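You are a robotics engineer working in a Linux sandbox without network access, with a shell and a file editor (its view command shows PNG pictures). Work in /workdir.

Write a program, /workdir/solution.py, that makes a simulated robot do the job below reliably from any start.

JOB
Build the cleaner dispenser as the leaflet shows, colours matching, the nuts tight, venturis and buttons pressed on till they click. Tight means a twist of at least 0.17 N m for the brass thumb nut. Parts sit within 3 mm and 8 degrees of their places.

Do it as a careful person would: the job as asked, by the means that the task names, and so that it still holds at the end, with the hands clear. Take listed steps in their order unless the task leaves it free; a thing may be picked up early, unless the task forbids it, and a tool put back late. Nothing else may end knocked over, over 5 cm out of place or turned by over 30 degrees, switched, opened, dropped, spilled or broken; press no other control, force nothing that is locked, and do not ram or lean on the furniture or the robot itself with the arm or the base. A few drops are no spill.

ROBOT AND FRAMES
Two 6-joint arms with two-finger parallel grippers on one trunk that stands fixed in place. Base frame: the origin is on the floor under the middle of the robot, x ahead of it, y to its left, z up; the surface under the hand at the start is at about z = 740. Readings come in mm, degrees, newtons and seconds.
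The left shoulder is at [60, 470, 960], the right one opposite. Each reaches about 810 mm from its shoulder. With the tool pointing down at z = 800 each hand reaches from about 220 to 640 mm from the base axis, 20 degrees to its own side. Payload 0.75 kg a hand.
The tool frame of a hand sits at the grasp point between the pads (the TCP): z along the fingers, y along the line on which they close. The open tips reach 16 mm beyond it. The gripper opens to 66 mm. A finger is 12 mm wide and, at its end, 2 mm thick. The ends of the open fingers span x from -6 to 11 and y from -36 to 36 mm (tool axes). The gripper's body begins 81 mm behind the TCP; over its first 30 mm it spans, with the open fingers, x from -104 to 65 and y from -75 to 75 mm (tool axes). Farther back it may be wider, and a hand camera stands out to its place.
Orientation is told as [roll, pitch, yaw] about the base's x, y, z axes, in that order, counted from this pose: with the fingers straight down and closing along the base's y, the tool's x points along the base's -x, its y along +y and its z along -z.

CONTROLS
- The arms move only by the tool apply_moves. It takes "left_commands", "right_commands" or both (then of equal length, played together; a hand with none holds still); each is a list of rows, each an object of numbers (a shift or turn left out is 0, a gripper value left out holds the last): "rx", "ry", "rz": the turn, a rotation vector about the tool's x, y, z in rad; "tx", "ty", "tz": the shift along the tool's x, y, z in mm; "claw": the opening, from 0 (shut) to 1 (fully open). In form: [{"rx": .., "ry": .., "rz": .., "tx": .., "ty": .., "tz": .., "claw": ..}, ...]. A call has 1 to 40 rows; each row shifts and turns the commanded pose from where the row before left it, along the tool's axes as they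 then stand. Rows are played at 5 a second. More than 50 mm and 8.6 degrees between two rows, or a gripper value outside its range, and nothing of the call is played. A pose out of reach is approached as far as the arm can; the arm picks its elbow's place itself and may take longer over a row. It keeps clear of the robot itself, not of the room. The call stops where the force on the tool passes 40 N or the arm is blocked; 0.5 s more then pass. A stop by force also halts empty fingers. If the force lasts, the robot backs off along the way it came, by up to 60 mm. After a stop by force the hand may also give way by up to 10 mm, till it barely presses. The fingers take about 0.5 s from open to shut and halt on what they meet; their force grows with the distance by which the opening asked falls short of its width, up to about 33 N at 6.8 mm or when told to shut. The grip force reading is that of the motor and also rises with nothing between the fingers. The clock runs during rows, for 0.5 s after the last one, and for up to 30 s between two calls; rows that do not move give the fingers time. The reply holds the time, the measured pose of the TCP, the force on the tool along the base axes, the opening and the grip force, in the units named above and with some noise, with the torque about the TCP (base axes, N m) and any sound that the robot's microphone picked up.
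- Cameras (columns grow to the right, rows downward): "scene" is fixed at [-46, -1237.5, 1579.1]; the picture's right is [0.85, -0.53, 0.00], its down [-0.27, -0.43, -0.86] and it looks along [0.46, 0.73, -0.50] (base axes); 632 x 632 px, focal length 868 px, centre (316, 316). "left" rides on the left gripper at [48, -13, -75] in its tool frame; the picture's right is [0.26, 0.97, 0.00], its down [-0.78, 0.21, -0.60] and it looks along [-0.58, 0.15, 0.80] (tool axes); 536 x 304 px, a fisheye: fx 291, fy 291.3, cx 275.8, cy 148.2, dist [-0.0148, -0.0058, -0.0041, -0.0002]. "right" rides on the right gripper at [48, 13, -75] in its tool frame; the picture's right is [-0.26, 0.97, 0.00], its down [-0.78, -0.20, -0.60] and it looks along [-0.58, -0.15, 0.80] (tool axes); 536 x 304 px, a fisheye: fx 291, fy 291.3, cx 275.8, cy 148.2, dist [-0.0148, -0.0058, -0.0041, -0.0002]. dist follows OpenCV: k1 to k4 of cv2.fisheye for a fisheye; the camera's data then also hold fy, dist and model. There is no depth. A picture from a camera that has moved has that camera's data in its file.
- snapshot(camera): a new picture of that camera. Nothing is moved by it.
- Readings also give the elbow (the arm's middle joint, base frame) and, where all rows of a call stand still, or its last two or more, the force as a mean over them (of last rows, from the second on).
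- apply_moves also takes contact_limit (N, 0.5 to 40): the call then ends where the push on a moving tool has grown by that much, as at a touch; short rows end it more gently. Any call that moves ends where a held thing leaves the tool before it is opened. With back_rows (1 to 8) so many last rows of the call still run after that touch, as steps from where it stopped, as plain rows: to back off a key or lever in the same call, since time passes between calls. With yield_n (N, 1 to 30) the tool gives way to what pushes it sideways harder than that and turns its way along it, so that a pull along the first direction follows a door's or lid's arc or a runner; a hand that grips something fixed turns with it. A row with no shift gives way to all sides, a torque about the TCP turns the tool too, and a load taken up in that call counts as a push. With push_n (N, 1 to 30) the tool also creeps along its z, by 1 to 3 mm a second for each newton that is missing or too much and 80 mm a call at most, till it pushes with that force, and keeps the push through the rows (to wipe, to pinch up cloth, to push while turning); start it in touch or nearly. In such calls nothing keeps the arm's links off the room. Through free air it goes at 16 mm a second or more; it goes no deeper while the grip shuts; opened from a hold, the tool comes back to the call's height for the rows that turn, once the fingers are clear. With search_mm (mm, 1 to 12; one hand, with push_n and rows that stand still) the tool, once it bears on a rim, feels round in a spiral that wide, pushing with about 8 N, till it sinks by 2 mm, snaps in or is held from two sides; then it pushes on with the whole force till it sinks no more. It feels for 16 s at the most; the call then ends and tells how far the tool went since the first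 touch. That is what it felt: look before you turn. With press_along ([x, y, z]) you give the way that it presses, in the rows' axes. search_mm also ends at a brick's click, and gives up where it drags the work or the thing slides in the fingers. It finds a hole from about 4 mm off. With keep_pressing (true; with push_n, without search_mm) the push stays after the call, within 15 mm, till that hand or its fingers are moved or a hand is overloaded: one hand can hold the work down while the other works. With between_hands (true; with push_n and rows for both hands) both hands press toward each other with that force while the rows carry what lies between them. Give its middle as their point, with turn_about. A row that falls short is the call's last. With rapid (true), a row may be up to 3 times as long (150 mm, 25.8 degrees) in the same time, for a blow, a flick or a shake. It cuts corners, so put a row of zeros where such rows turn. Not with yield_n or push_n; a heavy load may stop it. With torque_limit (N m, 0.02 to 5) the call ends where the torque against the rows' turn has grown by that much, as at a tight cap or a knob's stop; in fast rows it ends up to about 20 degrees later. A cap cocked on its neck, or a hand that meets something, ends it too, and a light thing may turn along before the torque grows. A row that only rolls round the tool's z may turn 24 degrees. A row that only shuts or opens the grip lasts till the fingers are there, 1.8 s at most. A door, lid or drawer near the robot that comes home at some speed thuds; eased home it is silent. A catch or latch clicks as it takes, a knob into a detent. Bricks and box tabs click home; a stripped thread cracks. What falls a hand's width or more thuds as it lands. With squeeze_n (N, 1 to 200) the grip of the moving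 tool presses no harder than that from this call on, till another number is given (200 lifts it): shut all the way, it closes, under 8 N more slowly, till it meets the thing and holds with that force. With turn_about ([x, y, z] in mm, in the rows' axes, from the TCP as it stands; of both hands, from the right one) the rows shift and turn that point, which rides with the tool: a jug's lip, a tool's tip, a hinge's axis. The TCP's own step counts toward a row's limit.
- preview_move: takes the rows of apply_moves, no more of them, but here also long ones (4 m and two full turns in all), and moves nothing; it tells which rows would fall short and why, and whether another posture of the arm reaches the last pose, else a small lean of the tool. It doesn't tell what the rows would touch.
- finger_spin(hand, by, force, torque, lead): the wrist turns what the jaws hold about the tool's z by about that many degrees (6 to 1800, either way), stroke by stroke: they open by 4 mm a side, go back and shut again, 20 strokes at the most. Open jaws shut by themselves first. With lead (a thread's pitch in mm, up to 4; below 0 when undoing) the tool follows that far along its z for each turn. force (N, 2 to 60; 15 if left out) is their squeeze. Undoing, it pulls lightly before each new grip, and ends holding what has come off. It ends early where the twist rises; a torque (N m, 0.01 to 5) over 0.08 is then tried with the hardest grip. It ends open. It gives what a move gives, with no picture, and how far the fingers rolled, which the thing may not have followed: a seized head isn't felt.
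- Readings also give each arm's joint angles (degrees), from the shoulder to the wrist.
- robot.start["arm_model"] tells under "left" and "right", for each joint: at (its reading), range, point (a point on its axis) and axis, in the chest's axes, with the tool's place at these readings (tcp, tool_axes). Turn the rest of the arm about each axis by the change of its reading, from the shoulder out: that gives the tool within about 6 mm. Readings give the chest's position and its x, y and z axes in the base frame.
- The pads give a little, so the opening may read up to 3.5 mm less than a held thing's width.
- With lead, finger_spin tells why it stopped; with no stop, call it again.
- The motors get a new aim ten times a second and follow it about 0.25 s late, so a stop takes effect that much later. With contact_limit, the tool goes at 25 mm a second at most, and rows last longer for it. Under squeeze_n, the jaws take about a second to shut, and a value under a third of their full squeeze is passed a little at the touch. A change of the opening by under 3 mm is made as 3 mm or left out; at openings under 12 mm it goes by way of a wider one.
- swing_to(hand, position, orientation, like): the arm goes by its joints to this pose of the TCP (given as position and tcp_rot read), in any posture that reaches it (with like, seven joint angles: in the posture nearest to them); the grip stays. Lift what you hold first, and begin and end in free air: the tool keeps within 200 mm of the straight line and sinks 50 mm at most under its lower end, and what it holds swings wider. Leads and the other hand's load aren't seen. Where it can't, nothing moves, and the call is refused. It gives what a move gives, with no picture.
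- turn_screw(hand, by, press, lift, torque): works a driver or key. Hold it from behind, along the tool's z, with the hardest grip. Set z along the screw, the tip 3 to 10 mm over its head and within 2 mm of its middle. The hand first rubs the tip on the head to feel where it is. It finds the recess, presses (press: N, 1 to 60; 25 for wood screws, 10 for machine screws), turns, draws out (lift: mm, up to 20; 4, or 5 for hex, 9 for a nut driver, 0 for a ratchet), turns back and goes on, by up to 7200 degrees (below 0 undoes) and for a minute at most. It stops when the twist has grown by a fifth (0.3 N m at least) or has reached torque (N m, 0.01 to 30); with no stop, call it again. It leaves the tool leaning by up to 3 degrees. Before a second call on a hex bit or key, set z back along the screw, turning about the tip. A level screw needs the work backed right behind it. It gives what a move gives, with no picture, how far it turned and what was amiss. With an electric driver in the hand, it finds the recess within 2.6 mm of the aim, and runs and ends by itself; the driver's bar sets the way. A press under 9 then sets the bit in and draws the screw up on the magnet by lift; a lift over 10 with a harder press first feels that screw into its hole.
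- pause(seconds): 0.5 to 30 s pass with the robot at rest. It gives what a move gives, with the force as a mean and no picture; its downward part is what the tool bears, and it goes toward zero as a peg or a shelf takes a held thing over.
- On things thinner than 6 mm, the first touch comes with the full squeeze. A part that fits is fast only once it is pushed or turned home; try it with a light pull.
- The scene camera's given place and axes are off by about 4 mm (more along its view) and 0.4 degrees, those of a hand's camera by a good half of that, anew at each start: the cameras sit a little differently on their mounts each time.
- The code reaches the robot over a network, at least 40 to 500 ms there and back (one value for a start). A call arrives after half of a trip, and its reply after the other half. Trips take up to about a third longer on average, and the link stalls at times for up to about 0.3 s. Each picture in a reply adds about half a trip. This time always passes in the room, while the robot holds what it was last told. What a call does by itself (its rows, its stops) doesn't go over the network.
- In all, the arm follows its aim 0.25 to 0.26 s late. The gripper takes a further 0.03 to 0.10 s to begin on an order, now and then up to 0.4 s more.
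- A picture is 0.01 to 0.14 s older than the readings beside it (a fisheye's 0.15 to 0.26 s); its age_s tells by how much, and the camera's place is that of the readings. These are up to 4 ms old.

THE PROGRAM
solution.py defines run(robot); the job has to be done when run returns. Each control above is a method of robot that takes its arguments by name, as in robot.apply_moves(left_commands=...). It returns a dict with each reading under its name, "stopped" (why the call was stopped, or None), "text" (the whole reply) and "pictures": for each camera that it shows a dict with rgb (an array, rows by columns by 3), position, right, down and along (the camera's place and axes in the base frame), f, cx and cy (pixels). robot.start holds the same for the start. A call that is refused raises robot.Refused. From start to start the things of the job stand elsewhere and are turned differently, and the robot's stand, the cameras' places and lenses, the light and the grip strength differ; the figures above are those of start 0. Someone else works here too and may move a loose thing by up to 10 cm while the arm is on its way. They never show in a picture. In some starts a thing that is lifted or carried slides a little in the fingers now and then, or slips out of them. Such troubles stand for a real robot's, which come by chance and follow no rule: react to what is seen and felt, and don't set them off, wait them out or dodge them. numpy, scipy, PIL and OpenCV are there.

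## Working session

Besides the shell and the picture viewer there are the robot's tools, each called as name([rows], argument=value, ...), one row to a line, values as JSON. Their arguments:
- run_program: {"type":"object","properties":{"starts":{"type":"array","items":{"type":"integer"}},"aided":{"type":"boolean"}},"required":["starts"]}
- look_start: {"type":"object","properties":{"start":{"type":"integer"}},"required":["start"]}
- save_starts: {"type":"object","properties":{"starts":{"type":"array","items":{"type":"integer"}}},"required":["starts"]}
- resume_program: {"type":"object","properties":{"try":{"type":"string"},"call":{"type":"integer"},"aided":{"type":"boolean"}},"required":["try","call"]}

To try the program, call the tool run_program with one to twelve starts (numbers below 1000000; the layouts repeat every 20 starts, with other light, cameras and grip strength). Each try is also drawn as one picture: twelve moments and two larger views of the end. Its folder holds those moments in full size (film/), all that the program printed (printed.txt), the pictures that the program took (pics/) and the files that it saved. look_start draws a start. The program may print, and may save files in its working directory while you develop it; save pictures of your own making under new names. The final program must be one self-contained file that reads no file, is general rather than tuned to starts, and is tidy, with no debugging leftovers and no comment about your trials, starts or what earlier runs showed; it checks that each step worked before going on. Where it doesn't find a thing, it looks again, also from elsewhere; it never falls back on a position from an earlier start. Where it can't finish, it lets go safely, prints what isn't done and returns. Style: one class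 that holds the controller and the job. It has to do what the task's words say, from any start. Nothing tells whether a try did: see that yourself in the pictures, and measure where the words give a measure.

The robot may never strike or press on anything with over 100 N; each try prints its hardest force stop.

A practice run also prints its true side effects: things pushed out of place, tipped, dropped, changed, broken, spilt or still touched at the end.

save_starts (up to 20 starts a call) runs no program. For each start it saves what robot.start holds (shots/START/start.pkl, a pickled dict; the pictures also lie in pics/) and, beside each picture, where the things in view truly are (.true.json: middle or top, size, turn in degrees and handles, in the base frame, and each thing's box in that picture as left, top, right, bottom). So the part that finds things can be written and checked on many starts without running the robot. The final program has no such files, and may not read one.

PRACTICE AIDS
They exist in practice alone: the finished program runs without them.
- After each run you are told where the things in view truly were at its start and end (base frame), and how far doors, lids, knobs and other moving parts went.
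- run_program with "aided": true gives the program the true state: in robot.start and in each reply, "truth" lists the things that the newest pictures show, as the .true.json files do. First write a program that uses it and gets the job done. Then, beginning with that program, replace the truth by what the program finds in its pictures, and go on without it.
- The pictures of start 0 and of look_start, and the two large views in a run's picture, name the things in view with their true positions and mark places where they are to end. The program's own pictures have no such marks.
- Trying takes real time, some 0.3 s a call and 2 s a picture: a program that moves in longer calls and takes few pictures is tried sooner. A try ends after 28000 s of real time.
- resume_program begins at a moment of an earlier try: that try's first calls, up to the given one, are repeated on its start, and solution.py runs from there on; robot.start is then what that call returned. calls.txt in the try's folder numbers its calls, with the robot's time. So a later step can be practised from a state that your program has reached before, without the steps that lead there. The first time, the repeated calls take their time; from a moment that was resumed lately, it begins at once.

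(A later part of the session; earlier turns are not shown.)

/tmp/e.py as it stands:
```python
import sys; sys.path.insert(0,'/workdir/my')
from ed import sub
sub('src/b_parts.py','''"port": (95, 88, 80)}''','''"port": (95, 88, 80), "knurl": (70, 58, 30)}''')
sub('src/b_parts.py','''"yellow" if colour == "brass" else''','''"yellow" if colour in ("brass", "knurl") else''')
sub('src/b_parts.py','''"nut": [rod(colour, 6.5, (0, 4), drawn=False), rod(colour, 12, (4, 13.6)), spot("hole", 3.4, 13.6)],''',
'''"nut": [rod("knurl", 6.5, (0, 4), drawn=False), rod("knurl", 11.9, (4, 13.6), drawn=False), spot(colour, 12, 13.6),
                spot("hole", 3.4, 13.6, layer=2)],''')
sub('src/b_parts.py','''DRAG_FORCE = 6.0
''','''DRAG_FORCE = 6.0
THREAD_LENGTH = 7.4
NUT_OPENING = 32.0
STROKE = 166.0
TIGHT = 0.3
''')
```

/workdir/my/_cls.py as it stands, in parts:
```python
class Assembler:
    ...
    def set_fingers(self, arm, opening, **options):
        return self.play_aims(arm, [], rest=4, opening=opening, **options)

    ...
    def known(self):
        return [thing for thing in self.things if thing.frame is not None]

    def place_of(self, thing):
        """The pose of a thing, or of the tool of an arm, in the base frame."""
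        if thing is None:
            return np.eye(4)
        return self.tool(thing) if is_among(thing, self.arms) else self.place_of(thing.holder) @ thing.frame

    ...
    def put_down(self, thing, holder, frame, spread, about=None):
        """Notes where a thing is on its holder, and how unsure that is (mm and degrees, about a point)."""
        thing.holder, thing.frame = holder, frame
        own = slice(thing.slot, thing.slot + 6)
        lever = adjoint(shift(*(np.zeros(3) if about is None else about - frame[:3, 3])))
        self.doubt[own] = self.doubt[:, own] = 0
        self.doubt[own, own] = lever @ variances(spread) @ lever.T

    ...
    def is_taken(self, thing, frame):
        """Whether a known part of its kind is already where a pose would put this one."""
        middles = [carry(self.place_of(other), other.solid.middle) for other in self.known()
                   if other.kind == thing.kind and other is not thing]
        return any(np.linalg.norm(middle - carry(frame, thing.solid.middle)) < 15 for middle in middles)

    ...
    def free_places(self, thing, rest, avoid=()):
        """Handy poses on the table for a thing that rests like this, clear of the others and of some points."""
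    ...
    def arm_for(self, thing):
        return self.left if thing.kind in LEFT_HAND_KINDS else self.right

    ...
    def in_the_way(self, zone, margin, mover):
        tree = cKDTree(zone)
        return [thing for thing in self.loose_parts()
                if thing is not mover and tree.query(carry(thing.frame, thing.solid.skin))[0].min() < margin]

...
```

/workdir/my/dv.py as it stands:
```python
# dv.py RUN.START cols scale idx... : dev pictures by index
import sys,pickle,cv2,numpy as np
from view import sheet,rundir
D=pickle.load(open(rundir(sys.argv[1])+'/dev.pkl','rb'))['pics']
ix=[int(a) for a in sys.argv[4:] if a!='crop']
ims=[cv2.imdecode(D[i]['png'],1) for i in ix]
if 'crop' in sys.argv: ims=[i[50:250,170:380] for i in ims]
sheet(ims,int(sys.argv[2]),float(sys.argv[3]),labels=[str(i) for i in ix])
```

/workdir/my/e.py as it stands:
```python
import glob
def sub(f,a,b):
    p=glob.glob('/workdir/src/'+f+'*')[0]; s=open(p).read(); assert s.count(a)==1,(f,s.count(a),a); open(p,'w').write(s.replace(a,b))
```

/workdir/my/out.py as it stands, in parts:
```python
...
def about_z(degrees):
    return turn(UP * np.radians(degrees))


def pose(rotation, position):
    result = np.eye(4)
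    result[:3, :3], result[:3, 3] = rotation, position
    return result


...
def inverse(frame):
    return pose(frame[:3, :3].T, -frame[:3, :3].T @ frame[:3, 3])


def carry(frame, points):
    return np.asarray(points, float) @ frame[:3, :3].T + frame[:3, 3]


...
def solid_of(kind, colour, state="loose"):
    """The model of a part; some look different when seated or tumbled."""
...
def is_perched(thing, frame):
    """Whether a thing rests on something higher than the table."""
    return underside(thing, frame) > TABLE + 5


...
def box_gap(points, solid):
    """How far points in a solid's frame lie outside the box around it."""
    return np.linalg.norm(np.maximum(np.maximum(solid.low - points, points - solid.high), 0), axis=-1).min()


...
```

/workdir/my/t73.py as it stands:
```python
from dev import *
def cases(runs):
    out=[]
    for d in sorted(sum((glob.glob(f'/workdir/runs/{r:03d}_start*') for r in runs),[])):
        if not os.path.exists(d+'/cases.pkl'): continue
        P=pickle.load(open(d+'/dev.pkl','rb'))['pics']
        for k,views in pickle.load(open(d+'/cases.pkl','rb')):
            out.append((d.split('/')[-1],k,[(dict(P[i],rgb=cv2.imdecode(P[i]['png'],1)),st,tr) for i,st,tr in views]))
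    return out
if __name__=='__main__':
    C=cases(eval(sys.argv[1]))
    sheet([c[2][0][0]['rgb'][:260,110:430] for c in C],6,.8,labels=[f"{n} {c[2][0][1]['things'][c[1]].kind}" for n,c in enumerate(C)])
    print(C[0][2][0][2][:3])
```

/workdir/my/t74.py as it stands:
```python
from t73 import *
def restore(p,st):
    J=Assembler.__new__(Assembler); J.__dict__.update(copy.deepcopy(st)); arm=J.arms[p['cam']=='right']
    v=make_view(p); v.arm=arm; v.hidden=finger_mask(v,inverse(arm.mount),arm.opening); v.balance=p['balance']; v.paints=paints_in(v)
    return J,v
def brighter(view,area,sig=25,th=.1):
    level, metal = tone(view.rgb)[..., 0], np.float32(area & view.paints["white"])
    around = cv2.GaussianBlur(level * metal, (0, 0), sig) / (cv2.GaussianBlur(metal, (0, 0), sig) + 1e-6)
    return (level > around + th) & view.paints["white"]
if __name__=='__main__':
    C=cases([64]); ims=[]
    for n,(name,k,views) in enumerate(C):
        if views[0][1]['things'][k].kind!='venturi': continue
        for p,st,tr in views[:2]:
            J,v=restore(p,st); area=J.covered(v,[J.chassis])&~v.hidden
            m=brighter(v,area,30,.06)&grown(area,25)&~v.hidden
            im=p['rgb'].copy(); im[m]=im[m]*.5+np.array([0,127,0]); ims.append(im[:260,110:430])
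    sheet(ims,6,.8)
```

View /workdir/my/a.png

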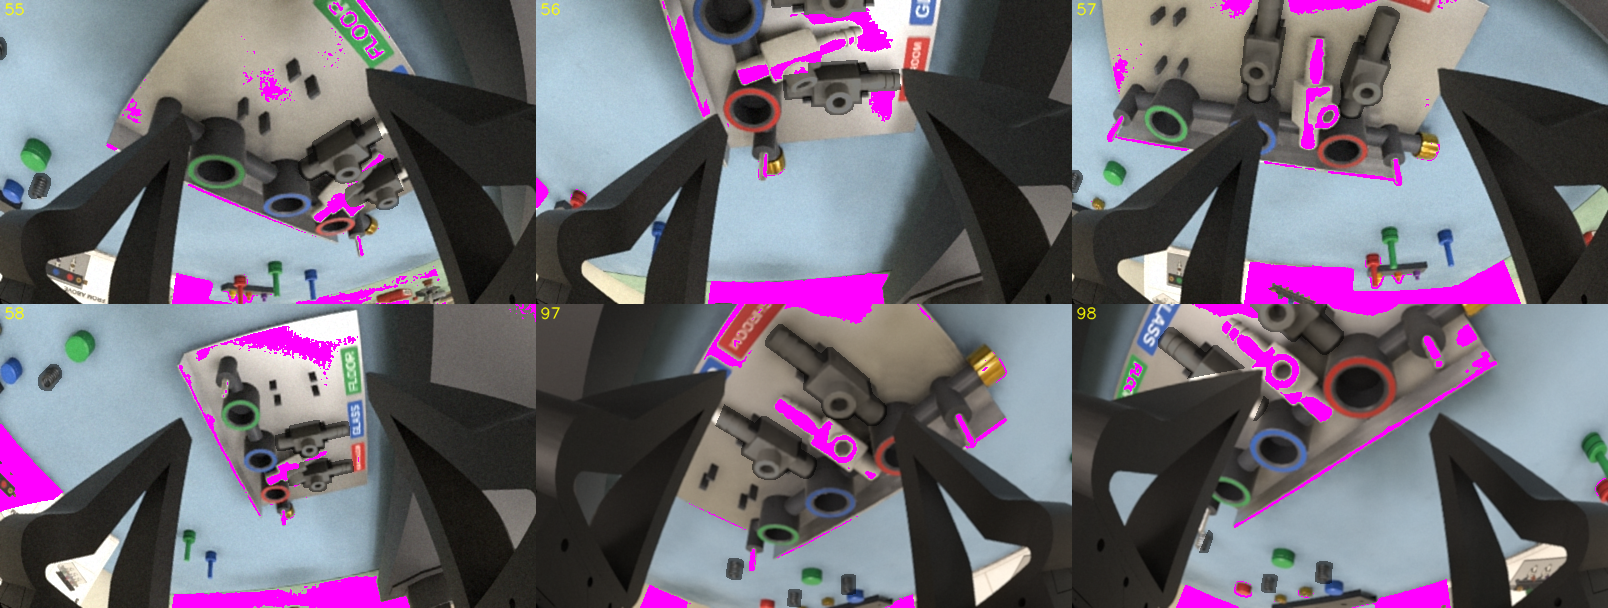

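```bash
cd /workdir/my; grep -l perched.pkl t*.py; for f in $(grep -l perched.pkl t*.py | tail -2); do echo "--- $f"; cat $f; done; ls -la perched.pkl
```

```text
-rw-r--r-- 1 agent agent 15078110 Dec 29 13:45 perched.pkl
```

```bash
cd /workdir/my; grep -l "perched\|cases.pkl" *.py; for f in t76 t77 t78; do echo "--- $f"; cat $f.py | cut -c1-260; done; ls /workdir/runs/*/cases.pkl
```

```text
_cls.py
bench.py
clumsy2.py
ed1.py
ed2.py
out.py
perch_data.py
t52.py
t53.py
t73.py
t75.py
t76.py
t77.py
t84.py
--- t76
from t75 import *
C=cases([64])
for n in (0,5,8,15,20,18,10):
    name,k,views=C[n]
    for p,st,tr in views[:2]:
        J,v=restore(p,st); t=J.things[k]
        got=[]
        lob=J.lay_on_blob
        def lay(view,like,rest,*a):
            f,o=lob(view,like,rest,*a)
            if o>.3: got.append((o,f,like))
            return f,o
        J.lay_on_blob=lay; J.adopt=lambda *a:None
        J.spot_perched(v,t); print(n,t.kind)
        for o,f,like in sorted(got,key=lambda g:-g[0])[:10]:
            d=J.doubt.copy(); A=copy.deepcopy(J.arms); t.solid=like.solid
            J.put_down(t,None,f,resting_spread(t,f),carry(f,t.solid.middle)); e0=err(J,t,tr,st); r=J.match(v,t)
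            if r:
                F=J.camera(v.arm); t.frame=F@twist_pose(r.twist)@inverse(F)@f
            print(f'   {o:.2f}',e0,'->',r and (f'q{r.quality:.2f} s{r.support:.0f} sur{r.surprise:.0f} '+err(J,t,tr,st))); t.frame=None
--- t77
from t75 import *
C=cases(eval(sys.argv[1])); out=[]
for n,(name,k,views) in enumerate(C):
    J,_=restore(*views[-1][:2]); t=J.things[k]
    for p,st,tr in views:
        _,v=restore(p,st); arm=v.arm=J.arms[p['cam']=='right']; J.note_angles(arm,p['angles']); J.measure(v,J.chassis)
        if t.frame is None: J.spot_perched(v,t)
        elif not J.remeasure(v,t,[3,3,5,5,5,5]): t.frame=None
    if t.frame is not None: out.append((n,k,vars(J)))
pickle.dump(out,open(sys.argv[2],'wb'))
--- t78
from t75 import *
for n,k,st in pickle.load(open(sys.argv[1],'rb')):
    J=Assembler.__new__(Assembler); J.__dict__.update(st); t=J.things[k]; t0=time.time()
    places=list(islice(J.free_places(t,t.frame),15)); g=None
    for arm,place in product(J.arms,places):
        g=J.choose_grasp(arm,t,place)
        if g: break
    c=carry(inverse(J.chassis.frame)@t.frame,t.solid.middle)
    print(n,t.kind,r1(c),round(angle_between(t.frame[:3,2],UP)),g and (arm.hand,g.width,g.tilt,round(g.cost,1),r1(np.sort(J.gaps(t.frame@g.frame,room_for(g.width),J.obstacles([t])))[:2])),f'{time.time()-t0:.0f}s',flush=True)
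/workdir/runs/064_start1/cases.pkl
/workdir/runs/064_start12/cases.pkl
/workdir/runs/064_start14/cases.pkl
/workdir/runs/064_start17/cases.pkl
/workdir/runs/064_start2/cases.pkl
/workdir/runs/064_start5/cases.pkl
```

```bash
cd /workdir/my; cat t75.py | cut -c1-300
```

```text
from t74 import *
NAMES={'venturi':'venturi','piston':'piston','button':'button','tip':'tip','nut':'nut','spring':'spring'}
def overlay(J,v,t,rgb):
    im=cv2.resize(rgb,None,fx=1.5,fy=1.5,interpolation=cv2.INTER_CUBIC)
    if t.frame is not None:
        e=edge_points(v,J.bodies(v),[[o is t for o in J.known()].index(True)],J.camera(v.arm)[2,:3],2.0)
        for u in e.pixel: cv2.circle(im,tuple(map(int,np.round((u+.5)*1.5-.5))),0,(0,255,0),-1)
    return im[:390,165:645]
def err(J,t,tr,st0):
    c=carry(J.place_of(t),t.solid.middle); ch=[w for w in tr if 'chassis' in w['name']][0]
    F=standing(*ch['centre'][:2],ch['yaw'])@shift(8,-2,0)
    c=carry(F@inverse(J.chassis.frame),c)
    w=min([w for w in tr if t.kind in w['name']] or [ch],key=lambda w:np.linalg.norm(c-w['centre']))
    return f"{(c-w['centre']).round(0)} tilt {angle_between(J.place_of(t)[:3,2],UP):.0f}/{w['tilt']}"
if __name__=='__main__':
  C=cases(eval(sys.argv[1])); ims=[]; lab=[]
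  for n,(name,k,views) in enumerate(C):
    if len(sys.argv)>2 and n not in eval(sys.argv[2]): continue
    J,_=restore(*views[-1][:2]); t=J.things[k]; out=[]; t0=time.time()
    for o in J.things:
        if o.frame is None and o is not t: o.kind='gone'
    for p,st,tr in views:
        _,v=restore(p,st); arm=v.arm=J.arms[p['cam']=='right']; J.note_angles(arm,p['angles']); J.measure(v,J.chassis)
        if t.frame is None:
            J.spot_perched(v,t); out.append('found '+err(J,t,tr,st) if t.frame is not None else 'none')
            if t.frame is not None: r=J.match(v,t); out[-1]+=f' q{r.quality:.2f}' if r else ''
        else:
            r=J.remeasure(v,t,[3,3,5,5,5,5]); out.append(f'q{r.quality:.2f} '+err(J,t,tr,st) if r else 'LOST')
            if not r: t.frame=None
    _,v=restore(*views[0][:2]); v.arm=arm; J.note_angles(arm,views[0][0]['angles']); J.measure(v,J.chassis)
    ims.append(overlay(J,v,t,views[0][0]['rgb'])); lab.append(n)
    print(n,t.kind,' | '.join(out),f'{time.time()-t0:.0f}s',flush=True)
  sheet(ims,6,.54,labels=lab)
```

```bash
cd /workdir/my; cat t74.py | cut -c1-250; time python3 t75.py "[64]" > o1.txt 2>&1; cat o1.txt | cut -c1-220
```

```text
from t73 import *
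def restore(p,st):
    J=Assembler.__new__(Assembler); J.__dict__.update(copy.deepcopy(st)); arm=J.arms[p['cam']=='right']
    v=make_view(p); v.arm=arm; v.hidden=finger_mask(v,inverse(arm.mount),arm.opening); v.balance=p['balance']; v.paints=paints_in(v)
    return J,v
def brighter(view,area,sig=25,th=.1):
    level, metal = tone(view.rgb)[..., 0], np.float32(area & view.paints["white"])
    around = cv2.GaussianBlur(level * metal, (0, 0), sig) / (cv2.GaussianBlur(metal, (0, 0), sig) + 1e-6)
    return (level > around + th) & view.paints["white"]
if __name__=='__main__':
    C=cases([64]); ims=[]
    for n,(name,k,views) in enumerate(C):
        if views[0][1]['things'][k].kind!='venturi': continue
        for p,st,tr in views[:2]:
            J,v=restore(p,st); area=J.covered(v,[J.chassis])&~v.hidden
            m=brighter(v,area,30,.06)&grown(area,25)&~v.hidden
            im=p['rgb'].copy(); im[m]=im[m]*.5+np.array([0,127,0]); ims.append(im[:260,110:430])
    sheet(ims,6,.8)
0 venturi none | found [-0. -0. -0.] tilt 89/90 q0.85 | q0.85 [-1. -0.  0.] tilt 89/90 13s
1 venturi found [ 1. -2. -1.] tilt 0/0 q0.88 | q0.88 [ 1. -1.  0.] tilt 0/0 | q0.85 [ 1. -1.  0.] tilt 0/0 7s
2 piston found [-1.  2.  3.] tilt 38/37 q0.70 | q0.74 [-0.  0.  1.] tilt 37/37 | q0.44 [0. 0. 1.] tilt 37/37 6s
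3 button found [-7. -8.  7.] tilt 101/62 q0.72 | q0.55 [-0. -0.  4.] tilt 108/62 | q0.46 [-0.  1.  3.] tilt 107/62 7s
4 venturi found [-1. -0. -0.] tilt 88/90 q0.86 | q0.86 [-1.  0.  1.] tilt 88/90 | q0.82 [-1.  0.  0.] tilt 88/90 9s
5 venturi found [-1. -0.  1.] tilt 9/10 q0.82 | q0.84 [-1.  0.  1.] tilt 9/10 | q0.83 [-1. -0.  1.] tilt 9/10 11s
6 piston none | none | none 1s
7 button found [ 1.  1. -1.] tilt 126/124 q0.78 | q0.76 [1. 0. 1.] tilt 126/124 | q0.81 [1. 0. 1.] tilt 126/124 6s
8 venturi found [ 0. -1.  1.] tilt 54/55 q0.78 | q0.82 [ 0. -0.  1.] tilt 54/55 | q0.81 [ 0. -0.  1.] tilt 54/55 9s
9 venturi found [-0.  0.  1.] tilt 66/67 q0.85 | q0.87 [ 0. -0.  1.] tilt 66/67 | q0.82 [ 0. -0.  0.] tilt 66/67 9s
10 piston found [ 1. -0.  2.] tilt 88/90 q0.72 | q0.66 [ 0. -1.  0.] tilt 91/90 | q0.53 [ 0. -1.  1.] tilt 91/90 5s
11 button found [ 2.  1. -0.] tilt 72/104 q0.65 | q0.76 [1. 1. 1.] tilt 73/104 | q0.62 [ 2.  0. -0.] tilt 80/104 8s
12 venturi found [ 1. -1. -1.] tilt 92/90 q0.80 | q0.83 [ 0. -0.  0.] tilt 92/90 | q0.71 [ 0. -1. -0.] tilt 92/90 8s
13 piston found [-0. -1.  1.] tilt 90/90 q0.65 | q0.72 [-0. -1.  0.] tilt 90/90 | q0.50 [-0. -1.  0.] tilt 90/90 7s
14 button none | none | none 14s
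15 venturi none | found [ 2. -1. -1.] tilt 58/59 q0.86 | q0.74 [-0. -1.  1.] tilt 58/59 16s
16 venturi found [ 1. -1. -1.] tilt 66/67 q0.84 | q0.75 [ 1. -1. -0.] tilt 66/67 | q0.85 [ 1. -1. -0.] tilt 66/67 10s
17 piston found [ 2. -1. -0.] tilt 42/52 q0.79 | q0.75 [ 4. -0. -2.] tilt 36/52 | q0.76 [ 1. -3. -3.] tilt 49/52 7s
18 button none | none | found [ 25.   6. -21.] tilt 41/55 q0.74 15s
19 venturi found [-0. -1. -1.] tilt 93/90 q0.76 | q0.75 [-1. -0.  0.] tilt 92/90 | q0.75 [-1. -0.  0.] tilt 92/90 10s
20 venturi none | found [ 5.  6. -3.] tilt 89/50 q0.66 | q0.61 [ 4.  6. -3.] tilt 92/50 21s
21 piston found [ 2. -1. -1.] tilt 93/90 q0.67 | q0.75 [1. 0. 0.] tilt 89/90 | q0.68 [ 0.  1. -0.] tilt 91/90 5s
22 button found [1. 3. 0.] tilt 128/121 q0.70 | q0.58 [-1.  1.  3.] tilt 128/121 | q0.72 [-1.  1.  2.] tilt 126/121 7s
real	3m33.702s
user	3m32.571s
sys	0m1.956s
```

```bash
cd /workdir/my; cp -r ../src src_c14a; cat > ed2.py <<'EOF'
from e import sub
sub('c_vision','''    return view.paints["white"] & (level > total / (weight + 1e-6) + 0.08)
''','''    bright = np.uint8(view.paints["white"] & (level > total / (weight + 1e-6) + 0.08))
    bright = cv2.morphologyEx(bright, cv2.MORPH_OPEN, np.ones((3, 3), np.uint8))
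    return cv2.morphologyEx(bright, cv2.MORPH_CLOSE, np.ones((13, 13), np.uint8)) > 0
''')
sub('b_parts','''    """A pose turned a little by chance, and shifted along the line of sight."""
''','''    """A pose turned a little by chance, now and then end for end, and shifted along the line of sight."""
    frame = frame @ pose(about_z(180 * (dice.random() < 0.15)), [0, 0, 0])
''')
sub('f_sense','''                if overlap > 0.35:''','''                if overlap > 0.28:''')
sub('f_sense','''    def is_taken(self, thing, frame):
        """Whether a known part of its kind is already where a pose would put this one."""
        middles = [carry(self.place_of(other), other.solid.middle) for other in self.known()
                   if other.kind == thing.kind and other is not thing]
        return any(np.linalg.norm(middle - carry(frame, thing.solid.middle)) < 15 for middle in middles)
''','''    def could_lie(self, thing, frame):
        """Whether a pose is neither in the air nor that of another part of the kind."""
        middle, others = carry(frame, thing.solid.middle), [other for other in self.known() if other is not thing]
        gaps = [np.linalg.norm(carry(self.place_of(other), other.solid.middle) - middle)
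                for other in others if other.kind == thing.kind]
        borne = not is_perched(thing, frame) or any(
            box_gap(carry(inverse(frame) @ self.place_of(other), other.solid.skin), thing.solid) < 8 for other in others)
        return borne and min(gaps, default=np.inf) > 15
''')
sub('f_sense','''(not self.is_taken(thing, frame)) *''','''self.could_lie(thing, frame) *''')
sub('h_handle',''' or self.is_taken(thing, thing.frame):''',''' or not self.could_lie(thing, thing.frame):''')
EOF
python3 ed2.py; (python3 t75.py "[64]" > o2.txt 2>&1 &) ; python3 t84.py 66.402 install_venturi_white_0.0 venturi 55 56 57 58 59 97 98 101 102 | cut -c1-150; sleep 200; cat o2.txt | cut -c1-200
```

```text
55 [310.0, 18.6, 758.9, -89.3, 34.0] ([309.8, 18.2, 759.1, -89.4, 34.3], [298.5, 24.9, 771.0]) 7.2 [([276.0, 55.0, 764.0], 0), ([275.0, -13.0, 764.0],
56 False ([311.5, 14.2, 826.0, -53.7, 108.8], [296.5, 16.0, 816.8]) 10.8 [([276.0, 55.0, 764.0], 0), ([275.0, -13.0, 764.0], 0), ([301.0, 27.0, 769.0]
57 [311.1, 20.4, 757.6, -91.6, 34.9] ([310.9, 20.4, 757.8, -91.3, 34.7], [299.7, 27.6, 769.5]) 8.9 [([276.0, 55.0, 764.0], 0), ([275.0, -13.0, 764.0],
58 False ([289.6, 8.4, 784.3, -104.5, 24.6], [279.2, 4.9, 798.2]) 6.6 [([276.0, 55.0, 764.0], 0), ([275.0, -13.0, 764.0], 0), ([301.0, 27.0, 769.0], 3
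59 [309.2, 20.1, 759.5, -88.7, 31.6] ([307.3, 18.3, 761.5, -88.6, 31.7], [296.2, 24.6, 773.8]) 5.1 [([276.0, 55.0, 764.0], 0), ([275.0, -13.0, 764.0],
97 False ([283.6, 27.5, 769.1, -7.5, 105.2], [296.5, 39.1, 765.6]) 9.7 [([276.0, 55.0, 764.0], 0), ([275.0, -13.0, 764.0], 0), ([301.0, 27.0, 769.0], 
98 False ([308.8, 34.1, 760.3, 120.0, 58.2], [313.9, 20.9, 770.9]) 8.2 [([276.0, 55.0, 764.0], 0), ([275.0, -13.0, 764.0], 0), ([301.0, 27.0, 769.0], 
101 [313.0, 18.1, 756.3, 86.2, 36.2] ([312.2, 19.1, 756.9, 86.4, 35.6], [313.7, 28.0, 772.1]) 8.4 [([276.0, 55.0, 764.0], 0), ([275.0, -13.0, 764.0], 
102 [310.5, 20.5, 758.1, -92.0, 35.1] ([309.9, 20.9, 758.8, -91.8, 34.9], [298.9, 28.3, 770.5]) 8.5 [([276.0, 55.0, 764.0], 0), ([275.0, -13.0, 764.0]
0 venturi found [-1. -0.  0.] tilt 89/90 q0.84 | q0.85 [-1. -0.  1.] tilt 89/90 | q0.85 [-1. -0.  0.] tilt 89/90 8s
1 venturi found [ 1. -2. -1.] tilt 0/0 q0.88 | q0.88 [ 1. -1.  1.] tilt 0/0 | q0.85 [ 1. -1.  1.] tilt 0/0 8s
2 piston found [-1.  1.  3.] tilt 38/37 q0.67 | q0.76 [0. 0. 1.] tilt 37/37 | q0.45 [0. 0. 1.] tilt 37/37 6s
3 button found [-6. -8.  6.] tilt 82/62 q0.79 | q0.53 [-1. -2.  5.] tilt 73/62 | q0.51 [-6. -2.  5.] tilt 82/62 7s
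4 venturi found [-0. -1. -0.] tilt 88/90 q0.86 | q0.86 [-1.  0.  1.] tilt 88/90 | q0.82 [-1.  0.  0.] tilt 88/90 8s
5 venturi found [-1. -0.  1.] tilt 9/10 q0.82 | q0.84 [-1.  0.  1.] tilt 9/10 | q0.83 [-1. -0.  1.] tilt 9/10 11s
6 piston none | none | none 1s
7 button found [ 1.  1. -1.] tilt 126/124 q0.79 | q0.75 [1. 0. 1.] tilt 126/124 | q0.80 [1. 0. 1.] tilt 126/124 7s
8 venturi found [ 0. -1.  1.] tilt 54/55 q0.78 | q0.82 [ 0. -0.  1.] tilt 54/55 | q0.81 [ 0. -0.  1.] tilt 54/55 11s
9 venturi found [-0.  0.  1.] tilt 66/67 q0.85 | q0.87 [ 0. -0.  1.] tilt 66/67 | q0.82 [ 0. -0.  0.] tilt 66/67 10s
10 piston found [ 1. -0.  2.] tilt 89/90 q0.74 | q0.65 [ 0. -1.  1.] tilt 91/90 | q0.51 [ 0. -1.  1.] tilt 91/90 5s
11 button found [ 2.  1. -0.] tilt 72/104 q0.64 | q0.75 [1. 1. 0.] tilt 73/104 | q0.62 [ 2.  0. -0.] tilt 79/104 9s
12 venturi found [ 1. -1. -1.] tilt 92/90 q0.81 | q0.83 [ 0. -0.  0.] tilt 92/90 | q0.71 [ 0. -1. -0.] tilt 92/90 9s
13 piston found [-0. -2.  1.] tilt 90/90 q0.65 | q0.72 [-0. -1.  0.] tilt 90/90 | q0.50 [-0. -1.  0.] tilt 90/90 7s
14 button none | found [1. 1. 0.] tilt 85/90 q0.52 | q0.67 [ 2.  1. -0.] tilt 92/90 11s
15 venturi found [  0. -10.   3.] tilt 38/59 q0.69 | q0.74 [-2. -9.  4.] tilt 43/59 | q0.65 [ -0. -11.   1.] tilt 38/59 10s
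16 venturi found [ 1. -1. -1.] tilt 66/67 q0.84 | q0.75 [ 1. -1. -0.] tilt 66/67 | q0.85 [ 1. -1. -0.] tilt 66/67 13s
17 piston none | found [ 2. -0. -0.] tilt 54/52 q0.80 | q0.76 [ 1. -3. -3.] tilt 50/52 12s
18 button none | none | found [ 20.   5. -17.] tilt 41/55 q0.72 14s
19 venturi found [-0. -1. -1.] tilt 93/90 q0.76 | q0.76 [-1. -0.  0.] tilt 92/90 | q0.75 [-1. -0.  0.] tilt 92/90 9s
20 venturi found [-1.  1.  1.] tilt 51/50 q0.84 | q0.80 [-1.  1.  1.] tilt 51/50 | q0.77 [-1.  1.  1.] tilt 51/50 9s
21 piston found [ 1.  0. -0.] tilt 90/90 q0.67 | q0.70 [0. 0. 0.] tilt 89/90 | q0.70 [ 0. -2. -4.] tilt 93/90 4s
22 button found [ 1.  3. -0.] tilt 61/121 q0.70 | q0.65 [-0.  2.  1.] tilt 60/121 | q0.82 [-1.  1.  1.] tilt 59/121 6s
```

```bash
cd /workdir/my; cat > ed2.py <<'EOF'
from e import sub
sub('b_parts','''    """A pose turned a little by chance, now and then end for end, and shifted along the line of sight."""
    frame = frame @ pose(about_z(180 * (dice.random() < 0.15)), [0, 0, 0])
''','''    """A pose turned a little by chance and shifted along the line of sight; or, now and then, end for end."""
    if dice.random() < 0.15:
        return frame @ pose(about_z(180), [0, 0, 0])
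''')
EOF
python3 ed2.py; (python3 t75.py "[64]" "[0,1,4,5,8,9,12,15,16,19,20]" > o2.txt 2>&1 &) ; python3 t84.py 66.402 install_venturi_white_0.0 venturi 55 56 57 58 59 97 98 101 102 | cut -c1-110; sleep 50; cat o2.txt | cut -c1-200
```

```text
55 False ([305.5, 9.6, 763.8, 120.4, 33.8], [306.4, 20.7, 777.5]) 6.5 [([276.0, 55.0, 764.0], 0), ([275.0, -13
56 False [] 8.3 [([276.0, 55.0, 764.0], 0), ([275.0, -13.0, 764.0], 0), ([301.0, 27.0, 769.0], 36)]
57 [311.1, 20.4, 757.6, -91.5, 34.8] ([310.4, 20.4, 758.1, -91.1, 34.3], [299.3, 27.5, 769.9]) 7.7 [([276.0, 5
58 False ([294.8, -4.3, 780.6, 121.7, 12.5], [301.2, 2.5, 795.6]) 5.8 [([276.0, 55.0, 764.0], 0), ([275.0, -13
59 [308.0, 19.2, 760.6, -88.2, 31.3] ([300.6, 10.9, 770.1, -87.7, 37.9], [289.8, 18.8, 781.7]) 4.5 [([276.0, 5
97 [311.9, 19.9, 756.8, -91.7, 34.9] ([311.8, 20.0, 757.0, -91.7, 34.9], [300.5, 27.1, 768.6]) 9.0 [([276.0, 5
98 [308.7, 33.9, 760.0, -58.2, 59.9] ([308.7, 34.0, 760.0, -58.2, 60.0], [301.8, 18.9, 766.3]) 7.1 [([276.0, 5
101 [312.2, 18.9, 756.9, -92.2, 35.9] ([312.3, 18.6, 756.7, -92.3, 35.9], [300.9, 26.0, 768.1]) 6.7 [([276.0, 
102 [310.5, 20.5, 758.1, -92.0, 35.1] ([309.9, 20.9, 758.7, -91.8, 34.9], [298.9, 28.3, 770.5]) 7.8 [([276.0, 
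0 venturi found [-1. -0.  0.] tilt 89/90 q0.84 | q0.85 [-1. -0.  1.] tilt 89/90 | q0.85 [-1. -0.  0.] tilt 89/90 7s
1 venturi found [ 1. -2. -1.] tilt 0/0 q0.88 | q0.88 [ 1. -1.  1.] tilt 0/0 | q0.85 [ 1. -1.  1.] tilt 0/0 7s
4 venturi found [-0. -1. -0.] tilt 88/90 q0.86 | q0.86 [-1.  0.  1.] tilt 88/90 | q0.82 [-1.  0.  0.] tilt 88/90 7s
5 venturi found [-1. -0.  1.] tilt 9/10 q0.82 | q0.84 [-1.  0.  1.] tilt 9/10 | q0.83 [-1. -0.  1.] tilt 9/10 9s
8 venturi found [ 0. -1.  1.] tilt 54/55 q0.78 | q0.82 [ 0. -0.  1.] tilt 54/55 | q0.81 [ 0. -0.  1.] tilt 54/55 10s
9 venturi found [-0.  0.  1.] tilt 66/67 q0.85 | q0.87 [ 0. -0.  1.] tilt 66/67 | q0.82 [ 0. -0.  0.] tilt 66/67 9s
12 venturi found [ 1. -1. -1.] tilt 92/90 q0.81 | q0.83 [ 0. -0.  0.] tilt 92/90 | q0.71 [ 0. -1.  0.] tilt 92/90 7s
15 venturi found [ 1. -2. -0.] tilt 59/59 q0.82 | q0.85 [ 0. -1.  1.] tilt 58/59 | q0.73 [-0. -1.  1.] tilt 58/59 7s
16 venturi found [ 1. -1. -1.] tilt 66/67 q0.84 | q0.75 [ 1. -1. -0.] tilt 66/67 | q0.85 [ 1. -1. -0.] tilt 66/67 10s
19 venturi found [-0. -1. -1.] tilt 93/90 q0.76 | q0.77 [-1. -0.  0.] tilt 92/90 | q0.75 [-1. -0.  0.] tilt 92/90 8s
20 venturi found [-1.  1.  1.] tilt 51/50 q0.84 | q0.80 [-1.  1.  1.] tilt 51/50 | q0.77 [-1.  1.  1.] tilt 51/50 10s
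```

```bash
cd /workdir; sed -n '/install_cover/,$p' runs/066_start408/log.txt | cut -c1-170 | head -70; cat src/d_arm.py | head -120
```

```text
[442 689s] STEP install_cover_black_0.0
[442 689s]   lose cover black [656.5, -360.7, 740.1, 88.3, 0.0] pic 63
[442 689s] seek cover black [656.5, -360.7, 740.1]
[445 699s]   see 64 chassis steel None d(tool) [0.0, 0.0, 0.0]
[445 699s]   see 64 cover black (0.81, 230, 0.1) d(tool) [8.2, 2.1, -2.9]
[445 699s] pick right nut brass [578.9, -287.5, 740.0, 0.0, 0.0] tilt 0 w 24.0 cost 1.6
[448 706s]     settle miss [0.9, -0.1, 3.4]
[449 706s]   see 65 nut brass (0.81, 38, 0.0) d(tool) [0.1, 0.1, -0.1]
[452 710s]     settle miss [0.2, 0.0, 0.8]
[453 712s]   held 23.2 pt [3.8, 0.0, 12.8]
[453 712s] set_down [560.0, -270.0, 740.0, -90.0, 0.0]
[456 716s]     settle miss [-0.5, 0.5, -0.6]
[457 716s]   see 66 nut brass (0.68, 37, 0.2) d(tool) [0.4, 0.1, -0.8]
[460 719s]     settle miss [-0.6, -0.5, -0.0]
[462 721s]     settle miss [0.8, 0.1, 1.6]
[465 725s]   see 67 nut brass (0.79, 39, 0.3) d(tool) [-0.0, -0.5, -0.3]
[465 725s]   lies [560.9, -270.3, 740.0, -0.2, 0.0]
[465 725s] pick right nut brass [580.1, -339.9, 740.0, 0.0, 0.0] tilt 0 w 24.0 cost 1.6
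[468 732s]     settle miss [0.8, 0.2, -0.2]
[469 732s]   see 68 nut brass (0.81, 40, 0.0) d(tool) [0.0, 0.2, -0.1]
[472 736s]     settle miss [-0.4, -0.7, 0.4]
[473 737s]   held 23.8 pt [3.0, 0.0, 12.4]
[473 737s] set_down [560.0, -345.0, 740.0, -90.0, 0.0]
[476 742s]     settle miss [-0.2, 0.4, -0.6]
[477 742s]   see 69 nut brass (0.6, 32, 0.3) d(tool) [0.2, 0.1, -0.2]
[480 745s]     settle miss [-0.2, -0.7, -0.2]
[482 747s]     settle miss [0.1, -1.3, 1.1]
[485 751s]   see 70 nut brass (0.79, 38, 0.3) d(tool) [0.4, -0.1, -0.3]
[485 751s]   lies [559.8, -346.5, 740.0, -0.1, 0.0]
[485 751s] rake cover [656.8, -360.6, 740.0, 88.2, 0.0] [-29.6, 0.9, -0.0]
[488 757s]     settle miss [1.7, -0.5, 2.7]
[489 757s]   see 71 cover black (0.83, 129, 0.2) d(tool) [-0.2, -0.4, 0.2]
[492 761s]     settle miss [0.4, 0.2, 1.3]
[494 768s]   lose cover black [627.3, -360.0, 740.0, 88.2, 0.0] pic 71
[494 768s] seek cover black [627.3, -360.0, 740.0]
[496 771s]   see 72 chassis steel None d(tool) [0.0, 0.0, 0.0]
[496 771s]   see 72 cover black (0.83, 209, 2.2) d(tool) [4.3, 0.7, -1.2]
[496 771s] pick right cover black [627.6, -359.1, 740.0, 88.1, 0.0] tilt 0 w 52 cost 6.0
[499 780s]     settle miss [-2.0, 2.0, -0.9]
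[500 780s]   see 73 cover black (0.82, 195, 0.8) d(tool) [0.1, 0.3, -0.5]
[503 784s]     settle miss [0.2, -0.1, 0.7]
[504 785s]   held 51.6 pt [3.5, 0.0, 12.7]
[507 794s]     settle miss [0.2, 0.4, -2.4] rel [-0.3, 0.2, 45.3, 0.7, 1.0, 0.2]
[508 794s]   see 74 cover black (0.78, 218, 3.3) d(tool) [-0.3, -0.0, 5.6]
[508 794s]   see 74 chassis steel (0.63, 140, 0.4) d(tool) [-0.3, 0.1, -0.1]
[511 798s]     settle miss [0.1, -0.6, -0.1] rel [0.6, 0.1, 41.6, 0.6, 0.9, -0.3]
[513 800s]     settle miss [0.4, -0.3, 0.2] rel [0.3, 0.4, 32.9, 0.0, -0.0, -0.1]
[515 802s]     settle miss [0.4, 0.3, 0.3] rel [-0.4, 0.4, 24.2, 0.0, 0.1, -0.1]
[517 804s]     settle miss [0.4, 0.1, 0.2] rel [-0.2, 0.4, 15.4, 0.0, 0.1, -0.1]
[519 806s]     settle miss [0.1, -0.1, 0.0] rel [0.1, 0.1, 6.4, 0.0, -0.0, -0.0]
[521 808s]     settle miss [0.5, 0.2, 2.6] rel [-0.2, 0.5, 1.1, 0.1, 0.1, -0.0]
[521 808s]   leaving [-0.2, 0.5, 1.1, 0.1, 0.1, -0.0]
[526 814s]   see 75 chassis steel (0.46, 203, 7.5) d(tool) [-0.0, -1.0, 0.2]
[526 814s]   see 75 cover black None d(tool) [0.0, 0.0, 0.0]
[528 818s]   see 76 chassis steel None d(tool) [0.0, 0.0, 0.0]
[528 818s]   see 76 cover black None d(tool) [0.0, 0.0, 0.0]
[530 824s]   see 77 chassis steel None d(tool) [0.0, 0.0, 0.0]
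[530 824s]   see 77 cover black None d(tool) [0.0, 0.0, 0.0]
[530 824s]   see 77 cover black None d(tool) [0.0, 0.0, 0.0]
[530 824s]   lose cover black [337.6, -10.7, 771.3, 87.7, 0.0] pic 77
[530 824s]   left cover black False
setback: the cover does not sit in its place
[530 824s] RECOVER [('left', 66.1, None), ('right', 65.2, None)] pic 78
[532 828s] seek cover black [337.6, -10.7, 771.3]
[534 832s]   see 78 chassis steel (0.53, 462, 4.6) d(tool) [-0.6, -0.8, 0.1]
[536 836s]   see 79 chassis steel (0.42, 265, 5.4) d(tool) [0.3, -1.3, -0.0]
[538 840s]   see 80 chassis steel (0.59, 357, 1.6) d(tool) [-0.6, -0.4, -0.4]
[574 906s]   surveyed to pic 99 missing ['cover black']
[611 972s]   surveyed to pic 117 missing ['cover black']
[613 977s]   see 117 chassis steel (0.54, 511, 1.9) d(tool) [-0.3, 0.6, -0.2]
# ---------------------------------------------------------------- arms

# The six readings that belong to a joint; its stiffness (N m per rad), its friction and the least step that it makes.
JOINTS = [0, 1, 3, 4, 5, 6]
STIFFNESS = np.array([43.0, 265.0, 227.0, 10.0, 37.0, 10.4])
FRICTION = np.radians([0.24, 0.8, 0.5, 0.12, 0.15, 0.38])
LEAST_STEP = np.radians([0.04, 0.05, 0.08, 0.1, 0.1, 0.15])
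RUN_UP = np.radians([0.4, 0, 0, 0.45, 0, 0.6])
WRIST = 200.0
REACH, ARM_LENGTH, LOWEST_ELBOW = 597.0, 606.0, 79.0
STAND_FRONT, STAND_TOP = 182.0, 900.0
HAND_BOXES = np.array([[(-35, -75, -220), (35, 75, -81)], [(-104, -28, -130), (0, 28, -81)],
                       [(33, -30, -100), (66, 30, -67)]], float)
HAND_CORNERS = np.array([corner for box in HAND_BOXES for corner in product(*box.T)])
HAND_SKIN = np.vstack([skin_of(box.mean(0), np.ptp(box, axis=0) / 2, np.zeros(3, bool), 20) for box in HAND_BOXES])
FULL_OPENING = 66.0
# Distance, tilt, swerve and spin of the hand.
CALIBRATION_VIEWS = [(300, 5, 0, 0), (240, 10, 35, 0), (220, 25, -15, 35), (200, 15, 25, -45), (190, 30, 40, 0)]
# Points to look at, so that the pictures cover the table.
STRAIGHT_AHEAD = (530, 0, TABLE)
TABLE_SIDES = {"left": [(420, 170), (580, 200), (640, 330), (470, 330)],
               "right": [(400, -270), (560, -270), (640, -420), (480, -440)]}
# An arm's unknowns: the joints' offsets, the shoulder's and the camera's pose, and what changes with the posture.
OFFSETS, STAND, MOUNT, PLAY = (slice(k, k + 6) for k in (0, 6, 12, 18))
ARM_DOUBT = np.r_[np.radians([1.5, 1.5, 2, 2.5, 2.5, 2.5]), [1.0] * 3, [0.002] * 3,
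                  [1.5, 1.5, 3.2], [0.004] * 3, [0.5] * 3, [0.002] * 3]


def read_pose(reply, hand):
    return pose(tool_axes(reply[hand + "_tcp_rot"]), reply[hand + "_position"])


def make_arm(start, hand, slot):
    model = start["arm_model"][hand]
    chest = np.array([0.0, 0.0, round(start["chest position"][2])])
    points = np.array(model["point"])[JOINTS] + chest
    tool = pose(Rotation.from_matrix(np.transpose(model["tool_axes"])).as_matrix(), model["tcp"] + chest)
    mount = inverse(read_pose(start, hand)) @ make_view(start["pictures"][hand]).read
    home, side = np.radians(model["at"])[JOINTS], 1 if hand == "left" else -1
    return SimpleNamespace(
        hand=hand, side=side, slot=slot, home=home, home_tool=tool, shoulder=points[1], points=points,
        axes=unit(np.array(model["axis"])[JOINTS]), parked=pose(leaning(-20 * side, 0), [320, 430 * side, 950]),
        offsets=np.zeros(6), stand=np.eye(4), mount=mount, play=np.eye(4), casts=[np.zeros(3)],
        lag=np.radians([0, 0.5, 0.1, 0, 0, 0]), friction=FRICTION.copy(), margin=0.0,
        angles=home, aim=home, opening=FULL_OPENING, torque=np.zeros(3), held=None, grasp=None)


def links(arm, angles):
    """The tool's pose, and each joint's axis and a point on it."""
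    frame, axes, points = np.eye(4), np.empty((6, 3)), np.empty((6, 3))
    for k in range(6):
        axes[k], points[k] = frame[:3, :3] @ arm.axes[k], carry(frame, arm.points[k])
        rotation = turn(arm.axes[k] * (angles[k] - arm.home[k]))
        frame = frame @ pose(rotation, arm.points[k] - rotation @ arm.points[k])
    return frame @ arm.home_tool, axes, points


def solve_angles(arm, tool, angles):
    for _ in range(40):
        frame, axes, points = links(arm, angles)
        miss = np.r_[tool[:3, 3] - frame[:3, 3], 300 * turn_vector(tool[:3, :3] @ frame[:3, :3].T)]
        if np.linalg.norm(miss) < 0.003:
            break
        slopes = np.vstack([np.cross(axes, frame[:3, 3] - points).T, 300 * axes.T])
        step = np.linalg.solve(slopes.T @ slopes + 4 * np.eye(6), slopes.T @ miss)
        angles = angles + step * min(1, 0.3 / np.abs(step).max())
    return angles


def joint_sag(arm, angles, force=(0, 0, 0)):
    """How far each joint's aim must lead it to bear the arm and to exert a force at the fingers."""
    tool, axes, points = links(arm, angles)
    loads = [(2, 7.85 * UP, (points[1] + 2 * points[2]) / 3), (3, 7.26 * UP, (points[2] + points[4]) / 2),
             (6, 9.32 * UP, points[5] + tool[:3, :3] @ [-8, 0, -25]), (6, force, carry(tool, [3, 0, 12]))]
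    torque = sum((np.arange(6) < count) * (axes * np.cross(at - points, load)).sum(1) for count, load, at in loads)
    return torque / 1000 / STIFFNESS


def wrist_of(tool):
    return tool[:3, 3] - WRIST * tool[:3, 2]


def stretch(arm, tool):
    return float(np.linalg.norm(wrist_of(tool) - arm.shoulder))


def within_reach(arm, tool):
    """Whether the shoulder's and the wrist's joints allow a pose, and the hand is clear of the robot's stand."""
    outward, length = wrist_of(tool) - arm.shoulder, stretch(arm, tool)
    if length > REACH - 4 - arm.margin:
        return False
    slope, bend = angle_between(outward, UP), np.degrees(np.arccos(length / ARM_LENGTH))
    lean = np.degrees(np.arctan2(tool[:2, 2] @ unit(outward[:2]), -tool[2, 2]))
    corners = carry(tool, HAND_CORNERS)
    return (slope - bend < LOWEST_ELBOW + np.degrees(arm.offsets[1]) - arm.margin / 5
            and slope + bend + lean < 168 - arm.margin
            and not ((corners[:, 0] < STAND_FRONT + arm.margin) & (corners[:, 2] < STAND_TOP)).any())


def bearing(arm, point):
    return heading(np.asarray(point)[:2] - arm.shoulder[:2])


def leaning(azimuth, tilt):
    """The tool's axes with the fingers down, leaning by tilt toward azimuth and closing across it."""
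    return about_z(azimuth) @ turn([0, -np.radians(tilt), 0]) @ FINGERS_DOWN


def drawn_in(arm, tool):
    """The pose shifted toward the shoulder, if it is out of reach."""
    outward = wrist_of(tool) - arm.shoulder
    return shift(*-unit(outward) * max(0.0, np.linalg.norm(outward) - REACH - 3)) @ tool


def between(start, end, step, degrees):
    """Poses from start to end, the wrist going straight."""
    rotation = turn_vector(end[:3, :3] @ start[:3, :3].T)
    length = max(np.linalg.norm(end[:3, 3] - start[:3, 3]) / step, np.degrees(np.linalg.norm(rotation)) / degrees)
    path = []
    for share in np.linspace(0, 1, int(length) + 2)[1:]:
```

```bash
cd /workdir/my; python3 dv.py 66.408 2 1.2 74 75 76 78
```

```text
(no output)
```

View /workdir/my/a.png

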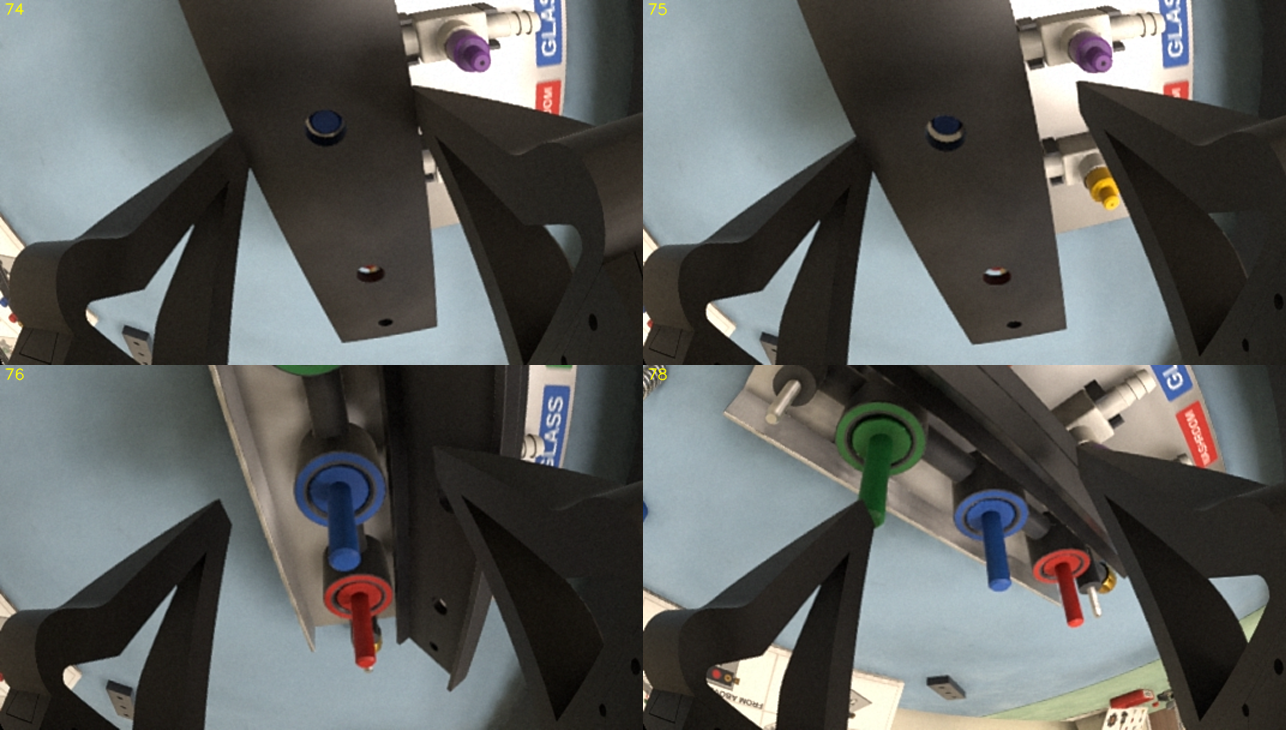

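```bash
cd /workdir/my; cat > ed2.py <<'EOF'
from e import sub
sub('j_fit','''    def leave_seated(self, arm, seat):
        """Lets go of a thing on its seat and looks whether it sits there."""
        thing = arm.held
''','''    def feel_for(self, arm, thing, frame):
        """Narrows the lifted fingers, and holds on to a thing that has come up with them."""
        self.set_fingers(arm, arm.grasp.width - 7)
        if is_gripped(arm, arm.grasp):
            self.set_fingers(arm, 0)
            arm.held, thing.solid = thing, solid_of(thing.kind, thing.colour)
            self.put_down(thing, arm, frame, [3, 0.3, 3, 3, 3, 3], carry(frame, arm.grasp.point))
            raise RuntimeError(f"the {thing.kind} has come up with the fingers")

    def leave_seated(self, arm, seat):
        """Lets go of a thing on its seat and looks whether it sits there."""
        thing, in_hand = arm.held, arm.held.frame
''')
sub('j_fit','''            if thing.seated:
                return
''','''            if thing.seated:
                return
            if not swerve:
                self.feel_for(arm, thing, in_hand)
''')
sub('h_handle','''        if not -4.5 < arm.opening - grasp.width < 2:''','''        if not is_gripped(arm, grasp):''')
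sub('d_grasp','''def hand_gap(points, opening):''','''def is_gripped(arm, grasp):
    return -4.5 < arm.opening - grasp.width < 2


def hand_gap(points, opening):''')
sub('d_grasp','''def for_fitting(most_tilt):''','''def anywhere(place):
    return True


def for_fitting(most_tilt):''')
sub('h_handle','''handy=lambda place: True):''','''handy=anywhere):''')
sub('h_handle','''        for mover in [thing] + self.in_the_way(carry(self.place_of(thing), thing.solid.skin), 25, thing):
            places = self.free_places(mover, mover.frame, avoid)
            places, usual = list(islice(filter(handy, places) if mover is thing else places, 15)), self.arm_for(mover)
''','''        neighbours = self.in_the_way(carry(self.place_of(thing), thing.solid.skin), 25, thing)
        for mover, suits in [(thing, handy), *((other, anywhere) for other in neighbours + [thing])]:
            places = list(islice(filter(suits, self.free_places(mover, mover.frame, avoid)), 15))
            usual = self.arm_for(mover)
''')
EOF
python3 ed2.py; cd ..; grep -n "def " src/d_grasp.py | head -30; python3 my/build.py my/cand.py && python3 my/lint.py my/cand.py
```

```text
23:def overhang(axes):
28:def upright_grasps(kind):
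37:def tumbled_grasps(thing, frame):
55:def grasps_of(thing, frame):
60:def room_for(width):
64:def is_gripped(arm, grasp):
68:def hand_gap(points, opening):
77:def obstacle(solid, frame):
82:def box_gap(points, solid):
87:def lowest_point(tool, opening):
92:def strain(arm, tool):
101:def hover_over(tool):
105:def alike(thing, frame):
111:def levelled(frame, height=TABLE):
115:def resting(solid, axes, point, over):
120:def partway(start, goal, share):
126:def slide_between(start, goal):
131:def swept(points, start, goal):
136:def anywhere(place):
140:def for_fitting(most_tilt):
144:def on_own_post(arm, grasp):
149:def on_valve(arm, grasp):
2240 lines
unused top []
dups []
unused methods []
unused fields []
unused in anywhere {'place'}
unused in for_fitting {'arm'}
unused in on_valve {'arm'}
undefined []
lines 2241 >120 1 >130 0 max 121
```

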